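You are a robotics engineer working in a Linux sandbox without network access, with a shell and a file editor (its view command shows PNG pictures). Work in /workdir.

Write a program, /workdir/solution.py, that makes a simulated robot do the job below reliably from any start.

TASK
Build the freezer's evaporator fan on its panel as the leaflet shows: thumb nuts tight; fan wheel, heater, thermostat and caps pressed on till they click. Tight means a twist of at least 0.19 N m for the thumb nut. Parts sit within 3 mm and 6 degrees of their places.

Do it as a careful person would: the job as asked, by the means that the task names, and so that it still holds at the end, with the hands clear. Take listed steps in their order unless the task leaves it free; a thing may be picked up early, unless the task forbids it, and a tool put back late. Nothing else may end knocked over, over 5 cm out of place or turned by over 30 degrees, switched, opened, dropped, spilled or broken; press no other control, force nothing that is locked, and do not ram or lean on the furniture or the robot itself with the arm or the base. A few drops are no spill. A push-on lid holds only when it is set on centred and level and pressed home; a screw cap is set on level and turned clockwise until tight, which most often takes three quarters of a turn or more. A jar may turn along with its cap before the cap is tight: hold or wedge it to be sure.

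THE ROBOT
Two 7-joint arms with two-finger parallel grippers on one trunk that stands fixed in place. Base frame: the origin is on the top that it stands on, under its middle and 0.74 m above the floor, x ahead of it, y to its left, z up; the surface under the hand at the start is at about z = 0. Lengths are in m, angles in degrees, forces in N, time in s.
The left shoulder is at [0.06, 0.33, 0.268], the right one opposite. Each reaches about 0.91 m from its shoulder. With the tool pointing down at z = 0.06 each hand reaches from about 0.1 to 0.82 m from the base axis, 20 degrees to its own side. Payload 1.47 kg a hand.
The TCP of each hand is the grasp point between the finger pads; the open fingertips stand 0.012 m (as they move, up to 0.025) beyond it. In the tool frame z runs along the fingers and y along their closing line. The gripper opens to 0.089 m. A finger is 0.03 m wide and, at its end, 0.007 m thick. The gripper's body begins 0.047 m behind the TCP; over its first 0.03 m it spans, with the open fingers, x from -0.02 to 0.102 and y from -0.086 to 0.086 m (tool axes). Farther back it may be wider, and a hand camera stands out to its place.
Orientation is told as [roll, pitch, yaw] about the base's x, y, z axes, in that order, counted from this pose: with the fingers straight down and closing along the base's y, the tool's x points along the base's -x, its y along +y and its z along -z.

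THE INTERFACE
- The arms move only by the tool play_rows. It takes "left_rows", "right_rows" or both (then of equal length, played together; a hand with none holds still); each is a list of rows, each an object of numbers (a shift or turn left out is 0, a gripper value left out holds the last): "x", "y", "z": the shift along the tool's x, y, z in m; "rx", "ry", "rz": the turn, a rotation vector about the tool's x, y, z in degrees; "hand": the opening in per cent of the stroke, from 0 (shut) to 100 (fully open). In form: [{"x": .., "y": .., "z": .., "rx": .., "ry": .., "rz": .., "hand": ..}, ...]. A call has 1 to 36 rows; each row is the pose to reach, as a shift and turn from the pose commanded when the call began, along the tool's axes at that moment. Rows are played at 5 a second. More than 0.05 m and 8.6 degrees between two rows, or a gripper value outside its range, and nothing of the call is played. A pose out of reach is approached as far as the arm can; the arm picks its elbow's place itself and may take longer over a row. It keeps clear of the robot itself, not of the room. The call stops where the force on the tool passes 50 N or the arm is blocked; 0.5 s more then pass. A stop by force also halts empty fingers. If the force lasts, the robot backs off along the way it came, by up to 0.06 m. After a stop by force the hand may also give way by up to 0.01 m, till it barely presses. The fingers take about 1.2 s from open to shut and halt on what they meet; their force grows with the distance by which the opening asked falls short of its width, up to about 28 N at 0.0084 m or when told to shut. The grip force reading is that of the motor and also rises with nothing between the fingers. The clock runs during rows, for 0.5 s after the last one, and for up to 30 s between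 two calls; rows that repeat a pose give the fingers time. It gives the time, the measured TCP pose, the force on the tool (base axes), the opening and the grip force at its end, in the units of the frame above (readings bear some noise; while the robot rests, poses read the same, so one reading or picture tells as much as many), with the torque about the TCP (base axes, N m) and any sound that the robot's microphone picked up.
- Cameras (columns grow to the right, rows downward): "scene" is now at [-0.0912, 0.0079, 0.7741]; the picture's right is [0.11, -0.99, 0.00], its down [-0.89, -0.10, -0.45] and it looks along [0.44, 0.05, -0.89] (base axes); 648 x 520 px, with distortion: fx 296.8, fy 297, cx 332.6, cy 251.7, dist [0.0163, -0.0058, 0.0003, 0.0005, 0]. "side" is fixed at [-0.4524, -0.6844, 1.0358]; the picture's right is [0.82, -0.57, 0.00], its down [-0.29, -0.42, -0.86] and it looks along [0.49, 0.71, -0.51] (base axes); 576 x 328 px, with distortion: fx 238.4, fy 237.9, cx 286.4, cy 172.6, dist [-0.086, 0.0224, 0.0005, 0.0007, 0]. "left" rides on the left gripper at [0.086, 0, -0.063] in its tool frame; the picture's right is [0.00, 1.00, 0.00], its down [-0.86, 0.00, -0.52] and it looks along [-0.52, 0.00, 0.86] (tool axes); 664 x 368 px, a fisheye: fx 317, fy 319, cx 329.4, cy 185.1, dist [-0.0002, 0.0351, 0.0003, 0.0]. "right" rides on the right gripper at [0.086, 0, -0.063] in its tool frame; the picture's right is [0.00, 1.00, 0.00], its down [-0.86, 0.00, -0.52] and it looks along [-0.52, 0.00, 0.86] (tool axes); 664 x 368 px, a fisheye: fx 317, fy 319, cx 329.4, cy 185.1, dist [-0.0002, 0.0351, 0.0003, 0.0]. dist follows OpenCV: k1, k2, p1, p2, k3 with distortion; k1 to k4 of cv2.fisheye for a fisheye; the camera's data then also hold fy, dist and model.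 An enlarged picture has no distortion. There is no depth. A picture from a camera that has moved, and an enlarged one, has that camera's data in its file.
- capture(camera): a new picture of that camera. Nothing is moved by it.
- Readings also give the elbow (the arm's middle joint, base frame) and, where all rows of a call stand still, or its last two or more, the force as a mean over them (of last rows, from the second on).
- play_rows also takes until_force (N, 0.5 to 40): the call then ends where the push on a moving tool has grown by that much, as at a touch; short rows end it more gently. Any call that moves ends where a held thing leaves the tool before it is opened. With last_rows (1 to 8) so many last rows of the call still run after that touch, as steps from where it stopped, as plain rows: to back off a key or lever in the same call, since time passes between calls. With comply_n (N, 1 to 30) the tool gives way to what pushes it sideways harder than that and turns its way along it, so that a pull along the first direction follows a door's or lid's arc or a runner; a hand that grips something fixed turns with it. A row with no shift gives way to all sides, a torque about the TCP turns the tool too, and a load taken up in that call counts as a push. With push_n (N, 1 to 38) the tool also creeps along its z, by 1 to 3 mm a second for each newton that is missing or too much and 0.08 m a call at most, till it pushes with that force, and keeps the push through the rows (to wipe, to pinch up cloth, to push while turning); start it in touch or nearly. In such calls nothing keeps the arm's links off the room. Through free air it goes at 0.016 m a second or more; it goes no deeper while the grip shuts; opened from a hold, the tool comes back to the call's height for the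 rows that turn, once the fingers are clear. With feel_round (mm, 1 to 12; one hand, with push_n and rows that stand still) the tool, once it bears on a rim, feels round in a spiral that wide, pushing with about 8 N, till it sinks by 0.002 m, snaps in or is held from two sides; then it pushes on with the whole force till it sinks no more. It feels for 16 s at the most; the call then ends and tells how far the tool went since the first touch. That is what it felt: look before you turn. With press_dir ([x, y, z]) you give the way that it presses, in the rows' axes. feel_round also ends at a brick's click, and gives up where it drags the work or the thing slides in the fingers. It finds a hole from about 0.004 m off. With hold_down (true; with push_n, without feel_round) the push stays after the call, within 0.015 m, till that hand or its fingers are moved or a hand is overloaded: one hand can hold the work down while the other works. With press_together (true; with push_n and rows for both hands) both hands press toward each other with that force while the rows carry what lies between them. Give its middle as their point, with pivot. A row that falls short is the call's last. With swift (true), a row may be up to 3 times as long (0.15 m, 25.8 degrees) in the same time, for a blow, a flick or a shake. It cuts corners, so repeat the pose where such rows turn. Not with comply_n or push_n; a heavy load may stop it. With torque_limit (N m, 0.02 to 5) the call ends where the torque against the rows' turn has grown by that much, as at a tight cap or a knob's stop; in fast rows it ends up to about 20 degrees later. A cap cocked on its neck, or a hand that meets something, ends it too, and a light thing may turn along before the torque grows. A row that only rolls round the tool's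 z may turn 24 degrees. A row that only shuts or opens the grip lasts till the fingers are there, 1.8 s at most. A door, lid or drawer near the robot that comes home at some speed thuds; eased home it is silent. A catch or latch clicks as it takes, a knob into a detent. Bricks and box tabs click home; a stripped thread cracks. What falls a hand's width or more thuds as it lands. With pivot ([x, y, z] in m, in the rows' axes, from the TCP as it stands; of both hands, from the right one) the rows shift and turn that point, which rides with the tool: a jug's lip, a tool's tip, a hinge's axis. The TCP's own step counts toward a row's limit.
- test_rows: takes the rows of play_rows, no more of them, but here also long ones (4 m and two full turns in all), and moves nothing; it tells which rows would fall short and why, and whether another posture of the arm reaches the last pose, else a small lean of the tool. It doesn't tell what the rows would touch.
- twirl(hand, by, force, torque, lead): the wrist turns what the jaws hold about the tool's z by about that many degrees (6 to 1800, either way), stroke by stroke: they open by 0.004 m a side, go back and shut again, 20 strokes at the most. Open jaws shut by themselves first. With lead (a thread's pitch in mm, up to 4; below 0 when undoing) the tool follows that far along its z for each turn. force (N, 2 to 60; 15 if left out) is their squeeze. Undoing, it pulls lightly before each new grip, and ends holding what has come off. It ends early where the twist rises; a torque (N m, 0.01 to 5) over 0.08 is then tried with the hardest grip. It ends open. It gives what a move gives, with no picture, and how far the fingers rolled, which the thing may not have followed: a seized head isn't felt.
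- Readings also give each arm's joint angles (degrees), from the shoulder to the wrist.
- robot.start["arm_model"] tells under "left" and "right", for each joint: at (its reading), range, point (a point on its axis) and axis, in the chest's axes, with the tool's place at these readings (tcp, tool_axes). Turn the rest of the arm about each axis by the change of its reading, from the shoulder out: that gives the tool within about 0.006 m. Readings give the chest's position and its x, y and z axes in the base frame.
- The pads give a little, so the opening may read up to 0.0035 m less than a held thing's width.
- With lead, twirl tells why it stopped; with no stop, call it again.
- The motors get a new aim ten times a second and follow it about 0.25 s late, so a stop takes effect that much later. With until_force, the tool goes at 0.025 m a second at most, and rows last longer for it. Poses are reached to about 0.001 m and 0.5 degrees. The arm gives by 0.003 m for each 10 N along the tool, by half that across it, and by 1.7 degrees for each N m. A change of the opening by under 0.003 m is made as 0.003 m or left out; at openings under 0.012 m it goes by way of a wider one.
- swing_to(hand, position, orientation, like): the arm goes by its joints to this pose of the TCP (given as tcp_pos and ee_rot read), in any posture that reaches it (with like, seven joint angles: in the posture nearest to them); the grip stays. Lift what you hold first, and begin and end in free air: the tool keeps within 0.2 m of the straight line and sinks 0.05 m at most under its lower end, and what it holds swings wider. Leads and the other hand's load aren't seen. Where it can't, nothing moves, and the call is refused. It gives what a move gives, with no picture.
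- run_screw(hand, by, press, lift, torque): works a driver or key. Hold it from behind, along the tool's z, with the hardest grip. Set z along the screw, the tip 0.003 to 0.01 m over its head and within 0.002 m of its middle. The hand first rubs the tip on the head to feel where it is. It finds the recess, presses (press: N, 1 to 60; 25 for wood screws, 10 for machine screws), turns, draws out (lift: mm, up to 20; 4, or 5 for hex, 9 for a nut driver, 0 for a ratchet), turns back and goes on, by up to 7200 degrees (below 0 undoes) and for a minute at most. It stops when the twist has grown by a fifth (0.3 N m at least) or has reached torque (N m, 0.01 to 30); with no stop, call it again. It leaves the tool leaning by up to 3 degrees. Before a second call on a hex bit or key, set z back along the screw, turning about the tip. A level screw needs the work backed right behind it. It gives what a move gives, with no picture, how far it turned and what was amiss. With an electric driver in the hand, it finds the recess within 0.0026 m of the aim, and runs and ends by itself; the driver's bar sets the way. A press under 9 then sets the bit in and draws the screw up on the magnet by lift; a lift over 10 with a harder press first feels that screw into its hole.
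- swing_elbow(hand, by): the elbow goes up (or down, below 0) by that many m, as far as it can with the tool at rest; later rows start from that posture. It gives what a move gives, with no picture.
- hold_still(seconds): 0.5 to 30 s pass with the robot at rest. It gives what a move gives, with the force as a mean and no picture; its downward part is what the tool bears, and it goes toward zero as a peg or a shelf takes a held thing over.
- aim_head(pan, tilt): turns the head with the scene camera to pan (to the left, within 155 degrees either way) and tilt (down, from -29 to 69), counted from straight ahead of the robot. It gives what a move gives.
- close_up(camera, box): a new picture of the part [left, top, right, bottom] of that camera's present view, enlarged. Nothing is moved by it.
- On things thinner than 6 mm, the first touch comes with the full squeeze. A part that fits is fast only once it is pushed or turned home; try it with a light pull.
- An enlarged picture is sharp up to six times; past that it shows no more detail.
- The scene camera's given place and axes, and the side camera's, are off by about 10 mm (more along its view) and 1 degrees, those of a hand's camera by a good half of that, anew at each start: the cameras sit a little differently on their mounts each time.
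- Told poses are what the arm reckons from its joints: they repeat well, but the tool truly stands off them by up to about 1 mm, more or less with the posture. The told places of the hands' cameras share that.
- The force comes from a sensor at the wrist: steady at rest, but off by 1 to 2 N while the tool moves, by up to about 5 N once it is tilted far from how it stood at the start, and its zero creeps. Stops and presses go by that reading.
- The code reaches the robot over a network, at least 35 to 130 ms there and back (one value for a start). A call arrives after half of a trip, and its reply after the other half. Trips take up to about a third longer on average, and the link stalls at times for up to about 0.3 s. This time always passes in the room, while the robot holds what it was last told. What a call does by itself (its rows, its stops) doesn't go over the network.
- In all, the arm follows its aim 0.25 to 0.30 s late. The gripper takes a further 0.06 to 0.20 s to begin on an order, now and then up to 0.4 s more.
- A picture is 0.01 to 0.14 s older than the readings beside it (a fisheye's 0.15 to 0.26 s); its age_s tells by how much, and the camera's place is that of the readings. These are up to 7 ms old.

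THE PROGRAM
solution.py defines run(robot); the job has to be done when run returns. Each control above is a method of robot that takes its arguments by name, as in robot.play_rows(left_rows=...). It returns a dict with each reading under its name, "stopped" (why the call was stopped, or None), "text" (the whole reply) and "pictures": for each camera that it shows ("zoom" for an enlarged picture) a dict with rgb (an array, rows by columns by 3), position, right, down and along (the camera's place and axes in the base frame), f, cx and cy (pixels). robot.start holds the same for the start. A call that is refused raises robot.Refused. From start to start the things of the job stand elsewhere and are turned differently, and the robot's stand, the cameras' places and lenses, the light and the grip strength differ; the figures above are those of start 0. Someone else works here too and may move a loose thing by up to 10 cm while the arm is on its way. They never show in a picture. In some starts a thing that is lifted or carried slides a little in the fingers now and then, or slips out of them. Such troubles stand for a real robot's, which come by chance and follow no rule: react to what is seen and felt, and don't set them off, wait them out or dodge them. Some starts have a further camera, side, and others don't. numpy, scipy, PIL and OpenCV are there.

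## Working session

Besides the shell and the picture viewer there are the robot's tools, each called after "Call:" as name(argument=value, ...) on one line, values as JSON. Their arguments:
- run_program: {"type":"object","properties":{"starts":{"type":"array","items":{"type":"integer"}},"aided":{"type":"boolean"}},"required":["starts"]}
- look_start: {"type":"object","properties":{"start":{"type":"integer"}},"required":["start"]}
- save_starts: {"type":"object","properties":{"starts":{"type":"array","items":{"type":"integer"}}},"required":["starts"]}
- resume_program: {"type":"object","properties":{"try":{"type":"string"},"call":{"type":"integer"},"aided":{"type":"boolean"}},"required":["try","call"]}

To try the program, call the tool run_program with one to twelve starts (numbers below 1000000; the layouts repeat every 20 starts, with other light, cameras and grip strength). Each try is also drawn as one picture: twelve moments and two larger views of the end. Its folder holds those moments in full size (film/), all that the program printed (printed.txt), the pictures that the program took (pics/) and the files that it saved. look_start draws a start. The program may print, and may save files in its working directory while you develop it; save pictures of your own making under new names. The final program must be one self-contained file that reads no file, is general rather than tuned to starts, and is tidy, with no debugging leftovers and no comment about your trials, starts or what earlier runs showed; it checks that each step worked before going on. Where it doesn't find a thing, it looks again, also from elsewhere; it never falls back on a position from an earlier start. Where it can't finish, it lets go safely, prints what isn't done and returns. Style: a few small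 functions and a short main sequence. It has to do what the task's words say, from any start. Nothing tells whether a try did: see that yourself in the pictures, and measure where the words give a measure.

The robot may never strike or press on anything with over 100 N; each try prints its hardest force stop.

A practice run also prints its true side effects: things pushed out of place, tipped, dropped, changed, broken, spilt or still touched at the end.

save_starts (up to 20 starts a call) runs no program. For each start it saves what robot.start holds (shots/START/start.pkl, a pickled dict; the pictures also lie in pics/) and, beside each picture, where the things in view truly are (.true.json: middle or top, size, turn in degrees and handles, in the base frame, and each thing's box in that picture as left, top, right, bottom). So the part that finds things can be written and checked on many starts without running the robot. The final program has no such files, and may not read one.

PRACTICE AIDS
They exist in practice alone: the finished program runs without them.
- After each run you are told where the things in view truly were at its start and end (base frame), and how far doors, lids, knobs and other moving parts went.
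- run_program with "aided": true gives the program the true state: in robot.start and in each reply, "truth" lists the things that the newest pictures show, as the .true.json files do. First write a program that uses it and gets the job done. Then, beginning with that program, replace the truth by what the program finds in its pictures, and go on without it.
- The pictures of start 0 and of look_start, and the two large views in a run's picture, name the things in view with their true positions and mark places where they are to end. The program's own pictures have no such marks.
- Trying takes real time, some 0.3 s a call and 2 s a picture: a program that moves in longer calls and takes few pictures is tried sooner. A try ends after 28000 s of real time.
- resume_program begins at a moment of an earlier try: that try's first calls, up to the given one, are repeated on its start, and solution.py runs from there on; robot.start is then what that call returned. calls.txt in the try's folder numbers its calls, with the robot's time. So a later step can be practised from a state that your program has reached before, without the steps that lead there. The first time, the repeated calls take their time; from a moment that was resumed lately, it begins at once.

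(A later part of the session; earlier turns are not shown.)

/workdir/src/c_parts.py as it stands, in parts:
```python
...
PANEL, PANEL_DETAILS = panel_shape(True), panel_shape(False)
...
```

```bash
cd /workdir; for k in 0 1 2 4; do ls -l --time-style=full-iso runs/024_start$k/*.pkl | awk '{print $7}' | sort | sed -n '1p;$p' | cut -c1-8 | tr '\n' ' '; tail -1 runs/024_start$k/log.txt; done; cat > dev/lg.sh <<'E'
#!/bin/sh
# lg.sh run from to : compact log between call numbers
awk -v a=$2 -v b=$3 '{n=substr($1,2)+0; if(n>=a&&n<=b) print}' /workdir/runs/$1/log.txt | sed 's/  */ /g; s/play_rows //; s/ [0-9]*s\]/]/; s/\[ /[/g; s/{.until_force.: \([0-9]*\)}/uf\1/; s/stopped in row \([0-9]*\) ([a-z]* hand):/r\1/; s/PANEL_DETAILS/P/; s/left //; s/right //' | cut -c1-${4:-150}
E
chmod +x dev/lg.sh; dev/lg.sh 024_start0 88 160
```

```text
03:33:39 03:39:33 [205 352s] END cpu 110
03:33:39 03:42:04 [256 505s] END cpu 161
03:33:37 03:39:22 [230 405s] END cpu 113
03:33:38 03:45:05 [307 544s] END cpu 211
[88] [342.9 401.4 244.6] [0.1, -0.1, -135.0] F [0.1, 0.2, 0.1] gap 34.3 
[89] [342.1 400.5 73.4] [0.0, -0.1, -135.0] F [0.4, 0.3, 0.2] gap 34.3 
[90] fit bush 1.00/350 [342.38 401.51 3.7 0.02 0.05 -0. ] d [-0.32 0.1 0.9 0.02 0.05 0. ]
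[91] uf6 [342.5 401.2 34.6] [0.1, -0.1, -135.0] F [0.2, 0.1, 0.4] gap 34.3 
[92] [342.4 401.2 34.5] [0.1, -0.1, -135.0] F [0.3, -0.1, 0.4] gap 23.7 
[93] fit bush 0.92/340 [342.8 401.04 3.85 -0.79 -0.8 0. ] d [0.42 -0.47 0.15 -0.82 -0.85 0. ]
[94] [342.6 401.2 54.2] [0.1, 0.0, -135.0] F [0.3, -0.1, 0.2] gap 23.7 
[95] [342.9 401.2 244.8] [0.1, 0.0, -135.0] F [0.4, 0.4, -0.1] gap 23.7 
[96] swing_to [314.9 17. 244.9] [-1.4, -0.3, 167.1] F [0.2, 0.1, 0.0] gap 23.7 [46 -12 5 127 0 66 38]
[98] fit bush 0.99/342 [314.7 17.57 213.87 0.53 0.52 -57.9 ] d [-0.22 0.15 -0.24 0.28 0.08 0. ]
[99] fit P 0.72/729 [314.59 18.52 0.27 0.25 -0.69 166.95] d [0.24 0.01 0.49 0.01 -0.1 0.01]
[100] [315.1 18.1 76.8] [-1.1, -0.3, 167.1] F [0.1, 0.1, -0.1] gap 23.7 
[101] fit bush 0.98/330 [314.69 18.58 45.62 0.31 0.65 -57.9 ] d [-0.03 0.04 0. 0.17 0.14 0. ]
[102] fit P 0.88/405 [315.7 17.5 0.01 0.05 -0.03 166.97] d [1.11 -1.01 -0.27 -0.46 -0.08 0.02]
[103] [315.7 17.4 53. ] [-0.8, 0.2, 167.1] F [0.2, 0.0, 0.2] gap 23.7 
[104] fit bush 0.99/71 [314.87 17.89 21.25 0.23 0.62 -57.89] d [-0.51 0.19 -0.41 0.32 0.44 0.01]
[105] fit bush 0.98/46 [314.66 17.94 21. 0.24 0.7 -57.89] d [-0.73 0.24 -0.67 0.36 0.5 0.01]
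[106] fit P 0.79/199 [315.53 17.37 -0.16 0.19 0.08 166.95] d [-0.17 -0.13 -0.17 -0.07 0.11 -0.02]
[107] uf6 [316.6 17. 50.4] [-0.3, 0.4, 167.1] F [0.3, 0.2, 0.0] gap 23.7 
[108] uf6 [316.3 16.9 45.1] [-0.4, 0.3, 167.1] F [-0.8, 0.0, 1.3] gap 23.7 
[109] uf6 [316.8 16.9 42.8] [-0.3, 0.4, 167.1] F [0.5, 0.2, 1.8] gap 23.7 
[110] fit bush 0.00/0 [315.89 17.12 10.9 -0.21 0.28 -57.89] d [0. 0. 0. -0. 0. 0.]
[111] fit bush 1.00/7 [312.64 17.39 10.65 2.81 -10.27 -57.8 ] d [-3.25 0.27 -0.25 -2.36 -10.24 -0.05]
[111] HEIGHT bush -1.35
[112] [316.8 17.6 42.2] [-0.4, 0.3, 167.1] F [0.9, 2.2, -0.2] gap 35.1 
[113] [316.2 16.9 67.4] [-0.3, 0.5, 167.0] F [0.3, 0.0, 0.0] gap 35.6 
[114] fit P 0.78/366 [315.69 17.29 0.04 0.02 0.08 166.92] d [0.15 -0.08 0.2 -0.01 -0.12 -0.02]
[115] fit bush 0.66/164 [316.05 17.15 13.4 1.59 -4.35 -58.05] d [0.36 -0.16 1.36 -0.63 -4.4 0. ]
[115] SEATED bush [0.32 0.22 1.36 3.4 -2.86 -0. ] tool [0.39 0.06 -1.35]
[115] PRINT bush: the part sits askew
[116] [316.7 17.1 245.1] [-0.3, 0.5, 167.0] F [0.2, 0.1, 0.2] gap 35.6 
[117] swing_to [341. 459.3 244.4] [0.2, 0.1, -165.1] F [0.4, -0.1, 0.2] gap 35.6 [-24 -33 0 144 0 69 -10]
[120] [341.3 459. 244.4] [0.2, 0.1, -165.1] F [0.5, -0.1, 0.1] gap 35.6 
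[121] [341. 459.9 73.4] [0.2, 0.1, -165.1] F [0.4, 0.6, 0.3] gap 35.6 
[122] fit bush 1.00/350 [340.92 459.82 3.66 0.03 0.02 -0. ] d [-0.01 -0.3 0.97 0.03 0.02 0. ]
[123] uf6 [341. 459.8 34.5] [0.2, 0.1, -165.2] F [0.1, -0.1, 0.3] gap 35.1 
[124] [341. 459.8 34.6] [0.2, 0.1, -165.2] F [0.0, 0.1, 0.8] gap 23.1 
[125] fit bush 0.98/337 [341.09 459.47 3.9 -0.71 -0.21 -0. ] d [0.18 -0.35 0.24 -0.75 -0.23 -0. ]
[126] [340.9 459.6 54.8] [0.2, 0.1, -165.2] F [0.5, 0.3, 0.1] gap 23.1 
[127] [340.6 459.3 244.6] [0.0, 0.1, -165.1] F [0.1, 0.2, 0.3] gap 23.1 
[128] swing_to [316.6 18.2 245.3] [-0.5, -0.1, 166.7] F [0.1, 0.1, 0.3] gap 23.1 [47 -13 4 128 0 66 37]
[130] fit bush 0.99/343 [316.27 18.34 214.37 0.03 0.34 -28.1 ] d [-0.02 0.03 0.01 0.11 0.14 0. ]
[131] fit P 0.74/726 [315.62 17.24 0.25 0.08 0.13 166.95] d [0.25 0.02 0.53 -0.01 -0.11 0.03]
[132] [316.4 17.7 76.3] [-0.4, 0.1, 166.7] F [0.1, 0.4, 0.0] gap 23.1 
[133] fit bush 0.96/323 [316.06 17.79 45.28 -0.04 0.25 -28.1 ] d [0.11 -0.03 0.15 0.05 0.1 0. ]
[134] fit P 0.84/387 [315.75 17.27 0.15 0.01 0.13 166.97] d [0.12 0.03 -0.1 -0. -0.04 0.02]
[135] [316. 17. 53.7] [-0.4, 0.1, 166.7] F [0.1, 0.4, 0.2] gap 22.4 
[136] fit bush 0.17/42 [315.36 16.9 21.87 -0.06 0.27 -28.1 ] d [-0.08 -0.24 -0.57 -0.01 0.02 0. ]
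[137] fit bush 0.95/22 [311.48 17.62 25.39 0.22 -13.37 -28.08] d [-3.97 0.48 2.94 -3.02 -13.15 -0.1 ]
[138] fit P 0.82/202 [315.56 17.25 0.22 0.15 0.11 166.99] d [-0.18 -0.02 0.07 0.03 0.09 0.02]
[139] uf6 [319. 16.3 53. ] [-0.1, -3.6, 166.6] F [0.7, 0.4, 1.5] gap 22.9 r6 TOUCH
[140] fit bush 0.42/57 [314.54 16.95 28.06 -0.32 -10.38 -28.16] d [2.09 -0.31 3.24 -0.35 -0.67 0.01]
[141] fit bush 0.94/36 [314.75 17.24 28.58 -0.34 -15.2 -28.06] d [2.3 -0.02 3.76 -1.54 -5.29 0.03]
[142] [319.9 15.8 51.7] [-0.2, -16.3, 166.9] F [-23.3, 14.4, 30.8] gap 22.4 
[143] fit bush 0.00/0 [310.26 18.02 28.67 -0.4 -2.37 -27.89] d [0. 0. 0. 0. 0. 0.]
[144] fit bush 0.79/14 [309.79 17.84 38.88 -0.37 -2.64 -27.89] d [-0.47 -0.17 10.21 -0.04 -0.27 -0.01]
[145] fit P 0.85/221 [315.51 17.27 0.03 -0.15 0.07 166.86] d [-0.05 0.02 -0.2 -0. -0.21 -0.14]
[146] uf6 [320. 15.8 51.3] [0.0, -15.8, 166.9] F [0.2, 0.0, 0.6] gap 22.4 r4 TOUCH
[147] fit bush 0.62/29 [309.85 17.95 39.31 -0.43 -4.45 -27.87] d [0.14 0.12 1.09 -0.19 -1.28 -0.03]
[148] fit bush 0.89/9 [302.33 19.5 36.1 -0.41 -13.25 -27.77] d [-7.38 1.67 -2.12 -2.26 -9.75 -0. ]
[149] [320.8 14.6 52.9] [0.3, -18.1, 167.1] F [-1.3, 0.1, 0.7] gap 22.4 stops so far: 1, the hardest at 53 N r5 the force on the tool passed its limit
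[150] fit bush 0.00/0 [302.42 18.31 37.5 -0.69 -11.14 -27.48] d [0.18 -0.03 -0.79 -0.04 -0.2 -0. ]
[151] fit bush 0.76/25 [297.67 18.72 40.97 -0.55 -19.29 -27.33] d [-4.57 0.38 2.68 -1.83 -8.07 0.04]
[152] fit P 0.47/183 [312.95 16.98 -0.77 -0.09 0.3 167.04] d [-2.56 -0.29 -0.79 -0.15 0.06 0.19]
[153] uf6 [320.2 14.6 54.2] [0.5, -19.5, 166.8] F [0.3, 0.0, 0.3] gap 22.4 stops so far: 1, the hardest at 53 N r3 TOUCH
[154] fit bush 0.49/41 [297.11 18.4 41.89 -0.83 -16.32 -27.59] d [0.59 -0.5 -0.81 0.34 1.51 -0.01]
[155] fit bush 0.84/19 [293.24 19.31 40.97 -0.85 -16.22 -27.58] d [-3.28 0.4 -1.73 0.35 1.61 -0. ]
[156] [319.3 14.5 54.6] [0.7, -20.6, 166.8] F [-2.4, 1.5, 0.3] gap 22.4 stops so far: 2, the hardest at 56 N r5 the force on the tool passed its limit
[157] fit bush 0.40/40 [291.61 19.48 41.15 -1.03 -16.4 -27.47] d [-0.19 0.23 -0.61 -0.29 -1.24 0.02]
[158] fit bush 0.89/35 [290.98 19.43 38.98 -1.08 -13.46 -27.53] d [-0.82 0.17 -2.78 0.36 1.6 -0.01]
[159] fit P 0.45/220 [312.57 16.93 -1.09 -0.4 0.39 166.83] d [-0.38 -0.05 -0.32 -0.08 -0.2 -0.21]
[159] fit P 0.26/144 [191.94 117.97 2.59 -0.24 0.83 -144.28] d [0.23 -0.11 -0.26 0.07 0.02 -0.07]
[159] fit P 0.36/97 [179.78 48.09 -1.21 -0.34 -0. 167.39] d [-0.05 -0.06 0.02 0.01 -0.01 0.03]
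[159] fit P 0.16/154 [174.75 -24.92 -1.06 -0.25 -0.1 119.38] d [-0.33 0.12 0.15 0.02 0. 0.07]
[159] fit P 0.22/128 [175.38 -11.33 -2.5 -0.28 -0. 115.94] d [0.16 0.25 -0.05 0.01 0.01 0.17]
[159] HEIGHT bush 27.63
[159] PRINT bush: the panel is not where it was
[160] [321.9 14. 246.2] [0.7, -21.2, 166.8] F [-0.1, 0.0, 0.1] gap 22.4 stops so far: 2, the hardest at 56 N
```

```bash
cd /workdir; ls; wc -l src/*; ls dev; ls runs | tail -20
```

```text
dev
log.txt
pics
runs
shots
solution.py
src
start0
viz
   64 src/a_geometry.py
  221 src/b_vision.py
  112 src/c_parts.py
  174 src/d_hand.py
  167 src/e_bench.py
  254 src/f_work.py
   76 src/g_main.py
 1068 total
Ts.pkl
base.py
debug.py
e1.py
e2.py
e3.py
e4.py
e5.py
e6.py
e7.py
e8.py
e9.py
fitmotor.py
fitpanel.py
fitpanel2.py
fitparts.py
fitparts2.py
h0.py
kin.py
kin_.py
lg.sh
lib.py
mk.sh
mont.py
motor.pkl
reach.py
res.py
src_v1
sw.py
th.pkl
th2.pkl
th3.pkl
tri.py
008_start8
009_start3
010_start3
011_start3
012_start3
013_start3
014_start3
015_start3
016_start3
017_start3
018_start3
019_start3
020_start3
021_start3
022_start3
023_start3
024_start0
024_start1
024_start2
024_start4
```

```bash
cd /workdir; cat src/a_geometry.py src/b_vision.py
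```

```text
"""Builds the evaporator fan on its panel, step by step as the leaflet shows.

All lengths in this file are in mm and all angles in degrees; poses are 4x4 matrices.
Things are found by fitting the edges of simple solid models to the hand cameras' pictures.
"""
import time
from collections import namedtuple
from dataclasses import dataclass

import cv2
import numpy as np
from scipy.optimize import least_squares
from scipy.spatial.transform import Rotation


# ---------------------------------------------------------------- poses

def pose(at=(0, 0, 0), turn=(0, 0, 0)):
    """The pose with this place and this rotation vector."""
    T = np.eye(4)
    T[:3, :3] = Rotation.from_rotvec(np.array(turn, float), degrees=True).as_matrix()
    T[:3, 3] = at
    return T


def upright(x=0, y=0, z=0, yaw=0):
    return pose((x, y, z), (0, 0, yaw))


def inverse(T):
    return np.linalg.inv(T)


def moved(T, points):
    return np.asarray(points, float) @ T[:3, :3].T + T[:3, 3]


def raised(T, by):
    return pose((0, 0, by)) @ T


def as_vector(T):
    """Shift and rotation vector of a pose, as six numbers."""
    return np.r_[T[:3, 3], Rotation.from_matrix(T[:3, :3]).as_rotvec(degrees=True)]


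def yaw_of(T):
    return np.degrees(np.arctan2(T[1, 0], T[0, 0]))


def tilt_of(T):
    return np.degrees(np.arccos(np.clip(T[2, 2], -1, 1)))


def wrapped(angle, period=360):
    return (angle + period / 2) % period - period / 2


def apart(A, B):
    return np.linalg.norm(A[:3, 3] - B[:3, 3])


def unit(v):
    return v / np.maximum(np.linalg.norm(v, axis=-1, keepdims=True), 1e-9)


# ---------------------------------------------------------------- solid models

class Shape:
    """Upright cylinders (x, y, r, z0, z1; with a top radius after them, cones) and boxes
    (x0, x1, y0, y1, z0, z1), with further edges that are circles (x, y, r, z), lines (from, to) or
    wire hoops (r, z, wire radius). Bulk is cylinders and boxes that only hide and obstruct."""

    def __init__(self, cylinders=(), boxes=(), circles=(), lines=(), hoops=(), bulk=()):
        self.cones = [(*c, c[2])[:6] for c in cylinders]
        self.cylinders = [(x, y, min(r0, r1), z0, z1) for x, y, r0, z0, z1, r1 in self.cones]
        self.cylinders += [b for b in bulk if len(b) == 5]
        self.boxes = list(boxes) + [b for b in bulk if len(b) == 6]
        self.circles, self.hoops = list(circles), list(hoops)
        for x, y, r0, z0, z1, r1 in self.cones:
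            self.circles += [(x, y, r0, z0), (x, y, r1, z1)]
        self.lines = list(lines)
        for x0, x1, y0, y1, z0, z1 in boxes:
            ring = [(x0, y0), (x1, y0), (x1, y1), (x0, y1)]
            for a, b in zip(ring, ring[1:] + ring[:1]):
                self.lines += [((*a, z0), (*b, z0)), ((*a, z1), (*b, z1)), ((*a, z0), (*a, z1))]

    def edges(self, eye, step):
        """Points along the edges and outlines seen from eye, with the edges' directions."""
        lines, points, directions = list(self.lines), [], []
        for x, y, r0, z0, z1, r1 in self.cones:
            grazing = (r0 + (r1 - r0) * (eye[2] - z0) / (z1 - z0)) / max(np.hypot(eye[0] - x, eye[1] - y), 0.01)
            for side in (-1, 1) if abs(grazing) < 1 else ():
                a = np.arctan2(eye[1] - y, eye[0] - x) + side * np.arccos(grazing)
                lines.append([(x + r * np.cos(a), y + r * np.sin(a), z) for r, z in ((r0, z0), (r1, z1))])
        for a, b in np.array(lines, float).reshape(-1, 2, 3):
            n = int(np.linalg.norm(b - a) / step + 0.37) + 1
            points.append(a + np.outer((np.arange(n) + 0.5) / n, b - a))
            directions.append(np.tile(unit(b - a), (n, 1)))
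        wires = [(0, 0, r, z, side * wire) for r, z, wire in self.hoops for side in (-1, 1)]
        for x, y, r, z, wire in [(*circle, 0) for circle in self.circles] + wires:
            a = np.linspace(0, 2 * np.pi, int(6.3 * r / step) + 6, endpoint=False)
            ring = np.c_[x + r * np.cos(a), y + r * np.sin(a), np.full_like(a, z)]
            directions.append(np.c_[-np.sin(a), np.cos(a), np.zeros_like(a)])
            points.append(ring + wire * unit(np.cross(directions[-1], eye - ring)) if wire else ring)
        return np.vstack(points), np.vstack(directions)

    def hides(self, points, eye, grow):
        """Which points lie behind a solid, grown by so much all round."""
        ray = eye - points
        ray[np.abs(ray) < 1e-6] = 1e-6
        hidden = np.zeros(len(points), bool)
        for box in self.boxes:
            low, high = np.array(box[::2]) - grow, np.array(box[1::2]) + grow
            t0, t1 = (low - points) / ray, (high - points) / ray
            hidden |= np.minimum(np.maximum(t0, t1).min(1), 1) > np.maximum(np.minimum(t0, t1).max(1), 0)
        flat = (ray[:, :2] ** 2).sum(1)
        for x, y, r, z0, z1 in self.cylinders:
            offset = points[:, :2] - (x, y)
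            mid = -(offset * ray[:, :2]).sum(1) / flat
            half = np.sqrt(np.maximum(mid ** 2 - ((offset ** 2).sum(1) - (r + grow) ** 2) / flat, 0))
            t0, t1 = (z0 - grow - points[:, 2]) / ray[:, 2], (z1 + grow - points[:, 2]) / ray[:, 2]
            enter = np.maximum(np.maximum(mid - half, np.minimum(t0, t1)), 0)
            hidden |= np.minimum(np.minimum(mid + half, np.maximum(t0, t1)), 1) > enter
        return hidden

    def distances(self, points):
        """How near the points come to each of its solids (below 0: inside it)."""
        gaps = [np.maximum(np.array(b[::2]) - points, points - np.array(b[1::2])) for b in self.boxes]
        gaps += [np.c_[np.hypot(points[:, 0] - x, points[:, 1] - y) - r,
                       np.maximum(z0 - points[:, 2], points[:, 2] - z1)] for x, y, r, z0, z1 in self.cylinders]
        return np.array([(np.linalg.norm(np.maximum(gap, 0), axis=1) + np.minimum(gap.max(1), 0)).min() for gap in gaps])


class Lying(Shape):
    """A shape whose cylinders lie along y instead of standing."""
    SWAP = [0, 2, 1]

    def edges(self, eye, step):
        return tuple(a[:, self.SWAP] for a in super().edges(eye[self.SWAP], step))

    def hides(self, points, eye, grow):
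        return super().hides(points[:, self.SWAP], eye[self.SWAP], grow)

    def distances(self, points):
        return super().distances(points[:, self.SWAP])


# ---------------------------------------------------------------- pictures

Fit = namedtuple("Fit", "pose share count information")


class View:
    """An undistorted picture, the camera's pose, and the (shape, pose) pairs that block its sight."""

    def __init__(self, picture, camera, blockers=()):
        self.rgb = picture["rgb"].astype(np.float32)
        self.lens = np.array([[picture["f"], 0, picture["cx"]], [0, picture["f"], picture["cy"]], [0, 0, 1]])
        self.camera, self.blockers, self.maps = camera, list(blockers), {}
        smooth = cv2.GaussianBlur(16 * np.sqrt(self.rgb + 8), (0, 0), 1.1)
        self.slopes = [cv2.Sobel(smooth, -1, dx, 1 - dx, scale=1 / 8) for dx in (1, 0)]
        self.grain = max(0.25, float(np.median(np.linalg.norm(self.slopes[0], axis=2))))

    def project(self, points):
        seen = moved(inverse(self.camera), points) @ self.lens.T
        return seen[:, :2] / np.maximum(seen[:, 2:], 1), seen[:, 2]

    def shows(self, points, others=(), grow=0.6):
        pixels, depth = self.project(points)
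        shown = (depth > 20) & (pixels > 4).all(1) & (pixels < np.array(self.rgb.shape[1::-1]) - 5).all(1)
        for shape, T in [*self.blockers, *others]:
            if shown.any():
                back = inverse(T)
                shown[shown] = ~shape.hides(moved(back, points[shown]), moved(back, self.camera[:3, 3]), grow)
        return shown

    def edges(self, shape, T, step, others=()):
        """The shape's visible edge points: base frame places, pixels, and normals in the picture."""
        eye = moved(inverse(T), self.camera[:3, 3])
        points, directions = shape.edges(eye, step)
        open_ = ~shape.hides(points, eye, -0.2)
        points, directions = moved(T, points[open_]), directions[open_] @ T[:3, :3].T
        shown = self.shows(points, others)
        points, directions = points[shown], directions[shown]
        pixels = self.project(points)[0]
        along = unit(self.project(points + 0.1 * directions)[0] - pixels)
        return points, pixels, np.c_[-along[:, 1], along[:, 0]]

    def nearest_edges(self, pixels, normals, reach):
        """For each pixel: how far along its normal the likeliest edge lies, and how strong it is."""
        steps = np.arange(-np.ceil(reach) - 1, np.ceil(reach) + 2)
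        along = np.c_[normals[:, 1], -normals[:, 0]]
        spots = pixels[:, None] + steps[None, :, None] * normals[:, None]
        sx, sy = (sum(sample(s, spots + k * along[:, None]) for k in (-1.5, 0, 1.5)) / 3 for s in self.slopes)
        nx, ny = normals[:, 0, None, None], normals[:, 1, None, None]
        across = np.linalg.norm(sx * nx + sy * ny, axis=2)
        strength = (across - 1.5 * np.linalg.norm(sx * ny - sy * nx, axis=2))[:, 1:-1] / self.grain
        peak = (across[:, 1:-1] >= across[:, :-2]) & (across[:, 1:-1] > across[:, 2:]) & (strength > 2)
        merit = peak * np.log1p(np.maximum(strength, 0)) * np.exp(-0.7 * (steps[1:-1] / reach) ** 2)
        rows, best = np.arange(len(pixels)), merit.argmax(1)
        a, b, c = (across[rows, best + k] for k in range(3))
        offset = steps[best + 1] + np.clip(0.5 * (a - c) / np.minimum(a - 2 * b + c, -1e-6), -0.5, 0.5)
        return offset, strength[rows, best] * peak[rows, best]

    def edge_maps(self, width):
        """For each of twelve directions, a picture of where such edges are, spread by width pixels."""
        if width not in self.maps:
            self.maps[width] = []
            for a in np.arange(12) * np.pi / 12:
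                c, s = float(np.cos(a)), float(np.sin(a))
                across = np.linalg.norm(self.slopes[0] * c + self.slopes[1] * s, axis=2)
                along = np.linalg.norm(self.slopes[1] * c - self.slopes[0] * s, axis=2)
                edge = np.clip(((across - 2 * along) / self.grain - 1.5) / 5, 0, 1)
                self.maps[width].append(cv2.blur(cv2.dilate(edge, np.ones((width, width), np.uint8)), (width, width)))
        return self.maps[width]

    def colour(self, points):
        return np.median(sample(self.rgb, self.project(points)[0][None])[0], axis=0)


def sample(image, pixels):
    return cv2.remap(image, pixels.astype(np.float32), None, cv2.INTER_LINEAR)


def fit(views, shape, start, slack, reach=3.0, others=(), frame=None):
    """Moves a shape from the pose start till its edges lie on those of the pictures.

    slack is how far it may well shift along and turn about the axes of frame (six numbers);
    reach is how far edges are looked for at first. share tells how much of the outline was found."""
    frame = pose(start[:3, 3]) if frame is None else frame
    T, prior = start, np.diag(1 / np.square(np.array(slack, float)))
    for narrowing in (1, 1, 0.7, 0.5, 0.35, 0.25, 0.15, 0.1, 0, 0):
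        slopes, errors, weights, hits = [], [], [], []
        for view in views:
            scale = view.lens[0, 0] / apart(view.camera, T)
            points, pixels, normals = view.edges(shape, T, 6 / scale, others)
            if len(points) < 4:
                continue
            span = max(2.5, reach * scale * narrowing)
            offset, strength = view.nearest_edges(pixels, normals, span)
            shifts = [((view.project(points + 0.01 * axis)[0] - pixels) * normals).sum(1) / 0.01 for axis in frame[:3, :3].T]
            pull = np.array(shifts).T
            slopes.append(np.c_[pull, np.radians(np.cross(moved(inverse(frame), points), pull))])
            errors.append(offset)
            weights.append(np.minimum(strength / 8, 1) / (1 + (offset / (0.35 * span)) ** 2) / (0.6 * span) ** 2)
            hits.append((strength > 0) & (np.abs(offset) < max(1.3, 0.3 * scale)))
        if not slopes:
            return Fit(T, 0.0, 0, prior)
        J, e, w, hit = np.vstack(slopes), np.concatenate(errors), np.concatenate(weights), np.concatenate(hits)
        so_far = as_vector(inverse(frame) @ T @ inverse(start) @ frame)
        information = J.T @ (J * w[:, None]) + prior
        total = so_far + np.linalg.solve(information, J.T @ (w * e) - prior @ so_far)
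        T = frame @ pose(total[:3], total[3:]) @ inverse(frame) @ start
    return Fit(T, float(hit.mean()), len(hit), information)


def search(view, shape, stance, middle, radius, yaws, cell, others=(), most=4):
    """Slides a shape, held in the pose stance, over the table; returns the best (score, pose) pairs."""
    scale = view.lens[0, 0] / apart(view.camera, upright(*middle) @ stance)
    maps = view.edge_maps(2 * int(max(1, 0.7 * cell * scale)) + 1)
    n = int(radius / cell) + 1
    camera = view.lens @ inverse(view.camera)[:3]
    best, best_yaw = np.zeros((2, 2 * n + 1, 2 * n + 1), np.float32)
    for yaw in yaws:
        T = upright(*middle, 0, yaw) @ stance
        eye = moved(inverse(T), view.camera[:3, 3])
        points, directions = shape.edges(eye, max(2, cell))
        keep = np.flatnonzero(~shape.hides(points, eye, -0.2))
        for other, place in others:
            keep = keep[~other.hides(moved(inverse(place), points[keep]), moved(inverse(place), eye), 0)]
        keep = keep[np.linspace(0, len(keep) - 1, min(len(keep), 120)).astype(int)]
        points = moved(T, points[keep])
        along = view.project(points + 0.1 * directions[keep] @ T[:3, :3].T)[0] - view.project(points)[0]
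        bins = np.round(np.arctan2(along[:, 0], -along[:, 1]) / np.pi * 12).astype(int) % 12
        score, warp = np.zeros_like(best), np.c_[camera[:, :2] * cell, np.zeros(3)]
        for warp[:, 2], b in zip((points - (n * cell, n * cell, 0)) @ camera[:, :3].T + camera[:, 3], bins):
            score += cv2.warpPerspective(maps[b], warp, score.shape, flags=cv2.WARP_INVERSE_MAP)
        score /= len(points)
        best_yaw[score > best] = yaw
        best = np.maximum(best, score)
    rows, cols = np.nonzero((best >= cv2.dilate(best, np.ones((7, 7), np.uint8))) & (best > 0.2))
    order = np.argsort(-best[rows, cols])[:most]
    return [(best[r, c], upright(middle[0] + (c - n) * cell, middle[1] + (r - n) * cell, 0, best_yaw[r, c]) @ stance)
            for r, c in zip(rows[order], cols[order])]
```

```bash
cd /workdir; cat src/c_parts.py
```

```text
# ---------------------------------------------------------------- the panel and its parts

# The panel's frame lies under the fan's axis; its x points to the heater, its y to the motor's coil.
PILLARS = [(x, y) for x in (-64, 64) for y in (-64, 64)]
STUDS = [(-46, 0), (46, 0)]
SIDES = (-1, 1)
PLATE = (-89, 199, -94.3, 94.3, 1.4, 11.4)


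def panel_shape(with_outline):
    def strip(x, y0, y1, z0, z1):
        return [((x, y0, z0), (x, y0, z1)), ((x, y0, z1), (x, y1, z1)), ((x, y1, z1), (x, y1, z0))]

    guides = [line for s in SIDES for line in strip(30.9 * s, 31, 44.9, 12, 39.5)]
    clips = [line for a in SIDES for b in SIDES for line in strip(127 + 10.3 * a, 61.1 * b, 70.9 * b, 13.4, 31.9)]
    return Shape(
        cylinders=[(*p, 7.37, 12, 116, 5.93) for p in PILLARS] + [(*p, 3, 116, 142.8) for p in PILLARS]
        + [(*p, 3, 12, 86.9) for p in STUDS] + [(0, 0, 16, 12, 17.1), (171, 30, 14.5, 12, 19.8)],
        boxes=[(-26, 26, 30.1, 45.9, 12, 25.2), (119.2, 134.8, 76.2, 79.9, 12, 28.6),
               (119.2, 134.8, -79.9, -76.2, 12, 28.6)] + [PLATE] * with_outline,
        circles=[(0, 0, 12.55, 17.1), (171, 30, 10.3, 19.8)] + [(*p, 1.65, 145) for p in PILLARS]
        + [(*p, 1.95, 88.3) for p in STUDS],
        lines=guides + clips,
        bulk=[PLATE, (25.5, 30.5, 31.5, 44.5, 11, 36), (-30.5, -25.5, 31.5, 44.5, 11, 36),
              (118, 136, 61.5, 71, 11, 25), (118, 136, -71, -61.5, 11, 25)])


def tube(radius, height, bore):
    return Shape([(0, 0, radius, 0, height)], circles=[(0, 0, bore, height)])


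def nut_shape():
    corners = [(13 * np.cos(a), 13 * np.sin(a)) for a in np.radians(range(0, 361, 30))]
    lines = [((*a, z), (*b, z)) for a, b in zip(corners, corners[1:]) for z in (4, 14)]
    return Shape(circles=[(0, 0, 3.3, 14)], lines=lines, bulk=[(0, 0, 12.6, 4, 14)])


def wheel_shape():
    outline = [(11.8, -25.7, 3), (35, -35.6, 3), (44, -35.9, 3)] + [(50, 32.8 * k, 10 + 7 * k) for k in np.linspace(-1, 1, 7)]
    outline += [(44, 35.9, 17), (35, 35.6, 17), (11.8, 25.7, 17)]
    blades = [[moved(upright(yaw=a + blade), (r, 0, z)) for r, a, z in outline] for blade in range(0, 360, 90)]
    return Shape([(0, 0, 11.8, 16, 29)], lines=[line for b in blades for line in zip(b, b[1:])], bulk=[(0, 0, 49, 0, 2.5)])


PANEL, PANEL_DETAILS = panel_shape(True), panel_shape(False)


@dataclass(eq=False)
class Part:
    name: str
    shape: Shape
    colour: str
    patch: tuple          # radius and height of a circle that has this colour
    size: float           # the radius that takes it all in
    width: float          # between the fingers
    tips: tuple           # where the fingertips go
    period: int = 0       # the turn after which it looks the same; 0 if round
    round_grip: bool = True   # else the fingers close along its y, or its x if that is its width
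    rest: float = 0       # how high its origin is over the surface that it waits on
    across: int = 0       # the tool's turn against it where the grip isn't round
    squeeze: float = 0    # the opening that is asked to hold it; rubber is held lightly


SPACER = Part("spacer", tube(6.94, 56, 3.47), "white", (5.3, 56), 7, 14, (0, 0, 32))
BUSH = Part("bush", tube(12, 14, 4.85), "black", (8.5, 14), 12, 24, (0, 0, 6), squeeze=22.5)
NUT = Part("thumb nut", nut_shape(), "gold", (8, 14), 13, 25.5, (0, 0, 3), 30)
GROMMET = Part("grommet", tube(8, 12, 3.5), "red", (5.8, 12), 8, 16, (0, 0, 2), squeeze=14.5)
CAP = Part("cap", Shape([(0, 0, 7.5, 0, 16), (0, 0, 7.4, 16, 19, 4.5)]), "white", (2.5, 19), 7.5, 15, (0, 0, 3))
THERMOSTAT = Part("thermostat", Shape([(0, 0, 10, 0, 7.5), (0, 0, 11.45, 7.5, 19.5)]), "orange", (6, 20), 11.5, 23, (0, 0, 9.5))
WHEEL = Part("fan wheel", wheel_shape(), "white", (6, 30), 50, 23.6, (0, 0, 19), 90)
GUARD = Part("guard", Shape([(0, 0, 15.1, 0, 16)] + [(*p, 8, 0, 4) for p in PILLARS], circles=[(*p, 3.7, 4) for p in PILLARS],
                            hoops=[(r, 4.5, 1.25) for r in (29.4, 43.4, 57.4)]), "black", (8, 16), 99, 30, (0, 0, 7), 90)
STRAP = Part("strap", Shape(boxes=[(-57.85, 57.85, -11.9, 11.9, -0.4, 9)], circles=[(0, 0, 4.4, 9)] + [(*p, 3.65, 9) for p in STUDS]),
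             "blue", (8, 9), 59, 24, (0, 0, 2), 180, False)
HEATER = Part("heater", Lying([(0, 0, 6.1, -58, 58), (0, 0, 6.9, 58, 74.7), (0, 0, 6.9, -74.7, -58)]),
              "tan", (2.5, 5.5), 75, 12, (0, 0, -5), 180, False, rest=7, across=90)
MOTOR = Part("motor", Shape([(0, 0, 16, 33, 37, 12), (0, 0, 4.5, 37, 46), (0, 0, 2.45, 47, 89.5)],
                            [(-24, 24, -22, 24.3, 13.5, 32.8), (17, 23.9, 24.3, 45.8, 13.3, 32.7), (-23.9, -17, 24.3, 45.8, 13.3, 32.7),
                             (15, 17, 24.5, 50, 9.2, 36.8), (-17, -15, 24.5, 50, 9.2, 36.8)],
                            bulk=[(-15, 15, 26, 47, 11, 35), (0, 0, 12, 9, 13), (0, 0, 4.5, 0, 9)]),
             "any", (8, 37), 55, 9, (0, 0, 38.5), 360, False, rest=3)

COLOURS = {
    "any": lambda r, g, b: True,
    "white": lambda r, g, b: min(r, g, b) > 0.72 * max(r, g, b) and g > 70,
    "black": lambda r, g, b: min(r, g, b) > 0.6 * max(r, g, b) - 8,
    "gold": lambda r, g, b: b < 0.75 * g and 0.7 * g < r < 1.5 * g,
    "red": lambda r, g, b: r > 1.4 * max(g, b),
    "orange": lambda r, g, b: r > 1.1 * g > 1.2 * b,
    "blue": lambda r, g, b: b > 1.25 * r and b > 1.1 * g,
    "tan": lambda r, g, b: r > 0.95 * b,
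}

# The leaflet's steps: a part, its seat on the panel, the height at which it has to be lined up with it,
# what makes it fast, and the height of the motor's shaft if it has to get over that first.
Step = namedtuple("Step", "part seat entry hold shaft", defaults=["nothing", 0])
STEPS = [
    *[Step(SPACER, upright(*p, 12), 88.3) for p in STUDS],
    Step(BUSH, upright(0, 0, 12), 17),
    Step(MOTOR, upright(0, 0, 17), 26),
    Step(BUSH, upright(0, 0, 54), 63, shaft=108),
    Step(STRAP, upright(0, 0, 68), 88.3, shaft=108),
    *[Step(NUT, upright(*p, 77), 88.3, "thread") for p in STUDS],
    Step(WHEEL, upright(0, 0, 93), 108, "click"),
    Step(THERMOSTAT, upright(171, 30, 13), 21, "click"),
    Step(HEATER, upright(127, 0, 27.5), 38, "click"),
    *[Step(GROMMET, upright(*p, 116), 145) for p in PILLARS],
    Step(GUARD, upright(0, 0, 128.8), 145),
    *[Step(CAP, upright(*p, 132.5), 145, "click") for p in PILLARS],
]
```

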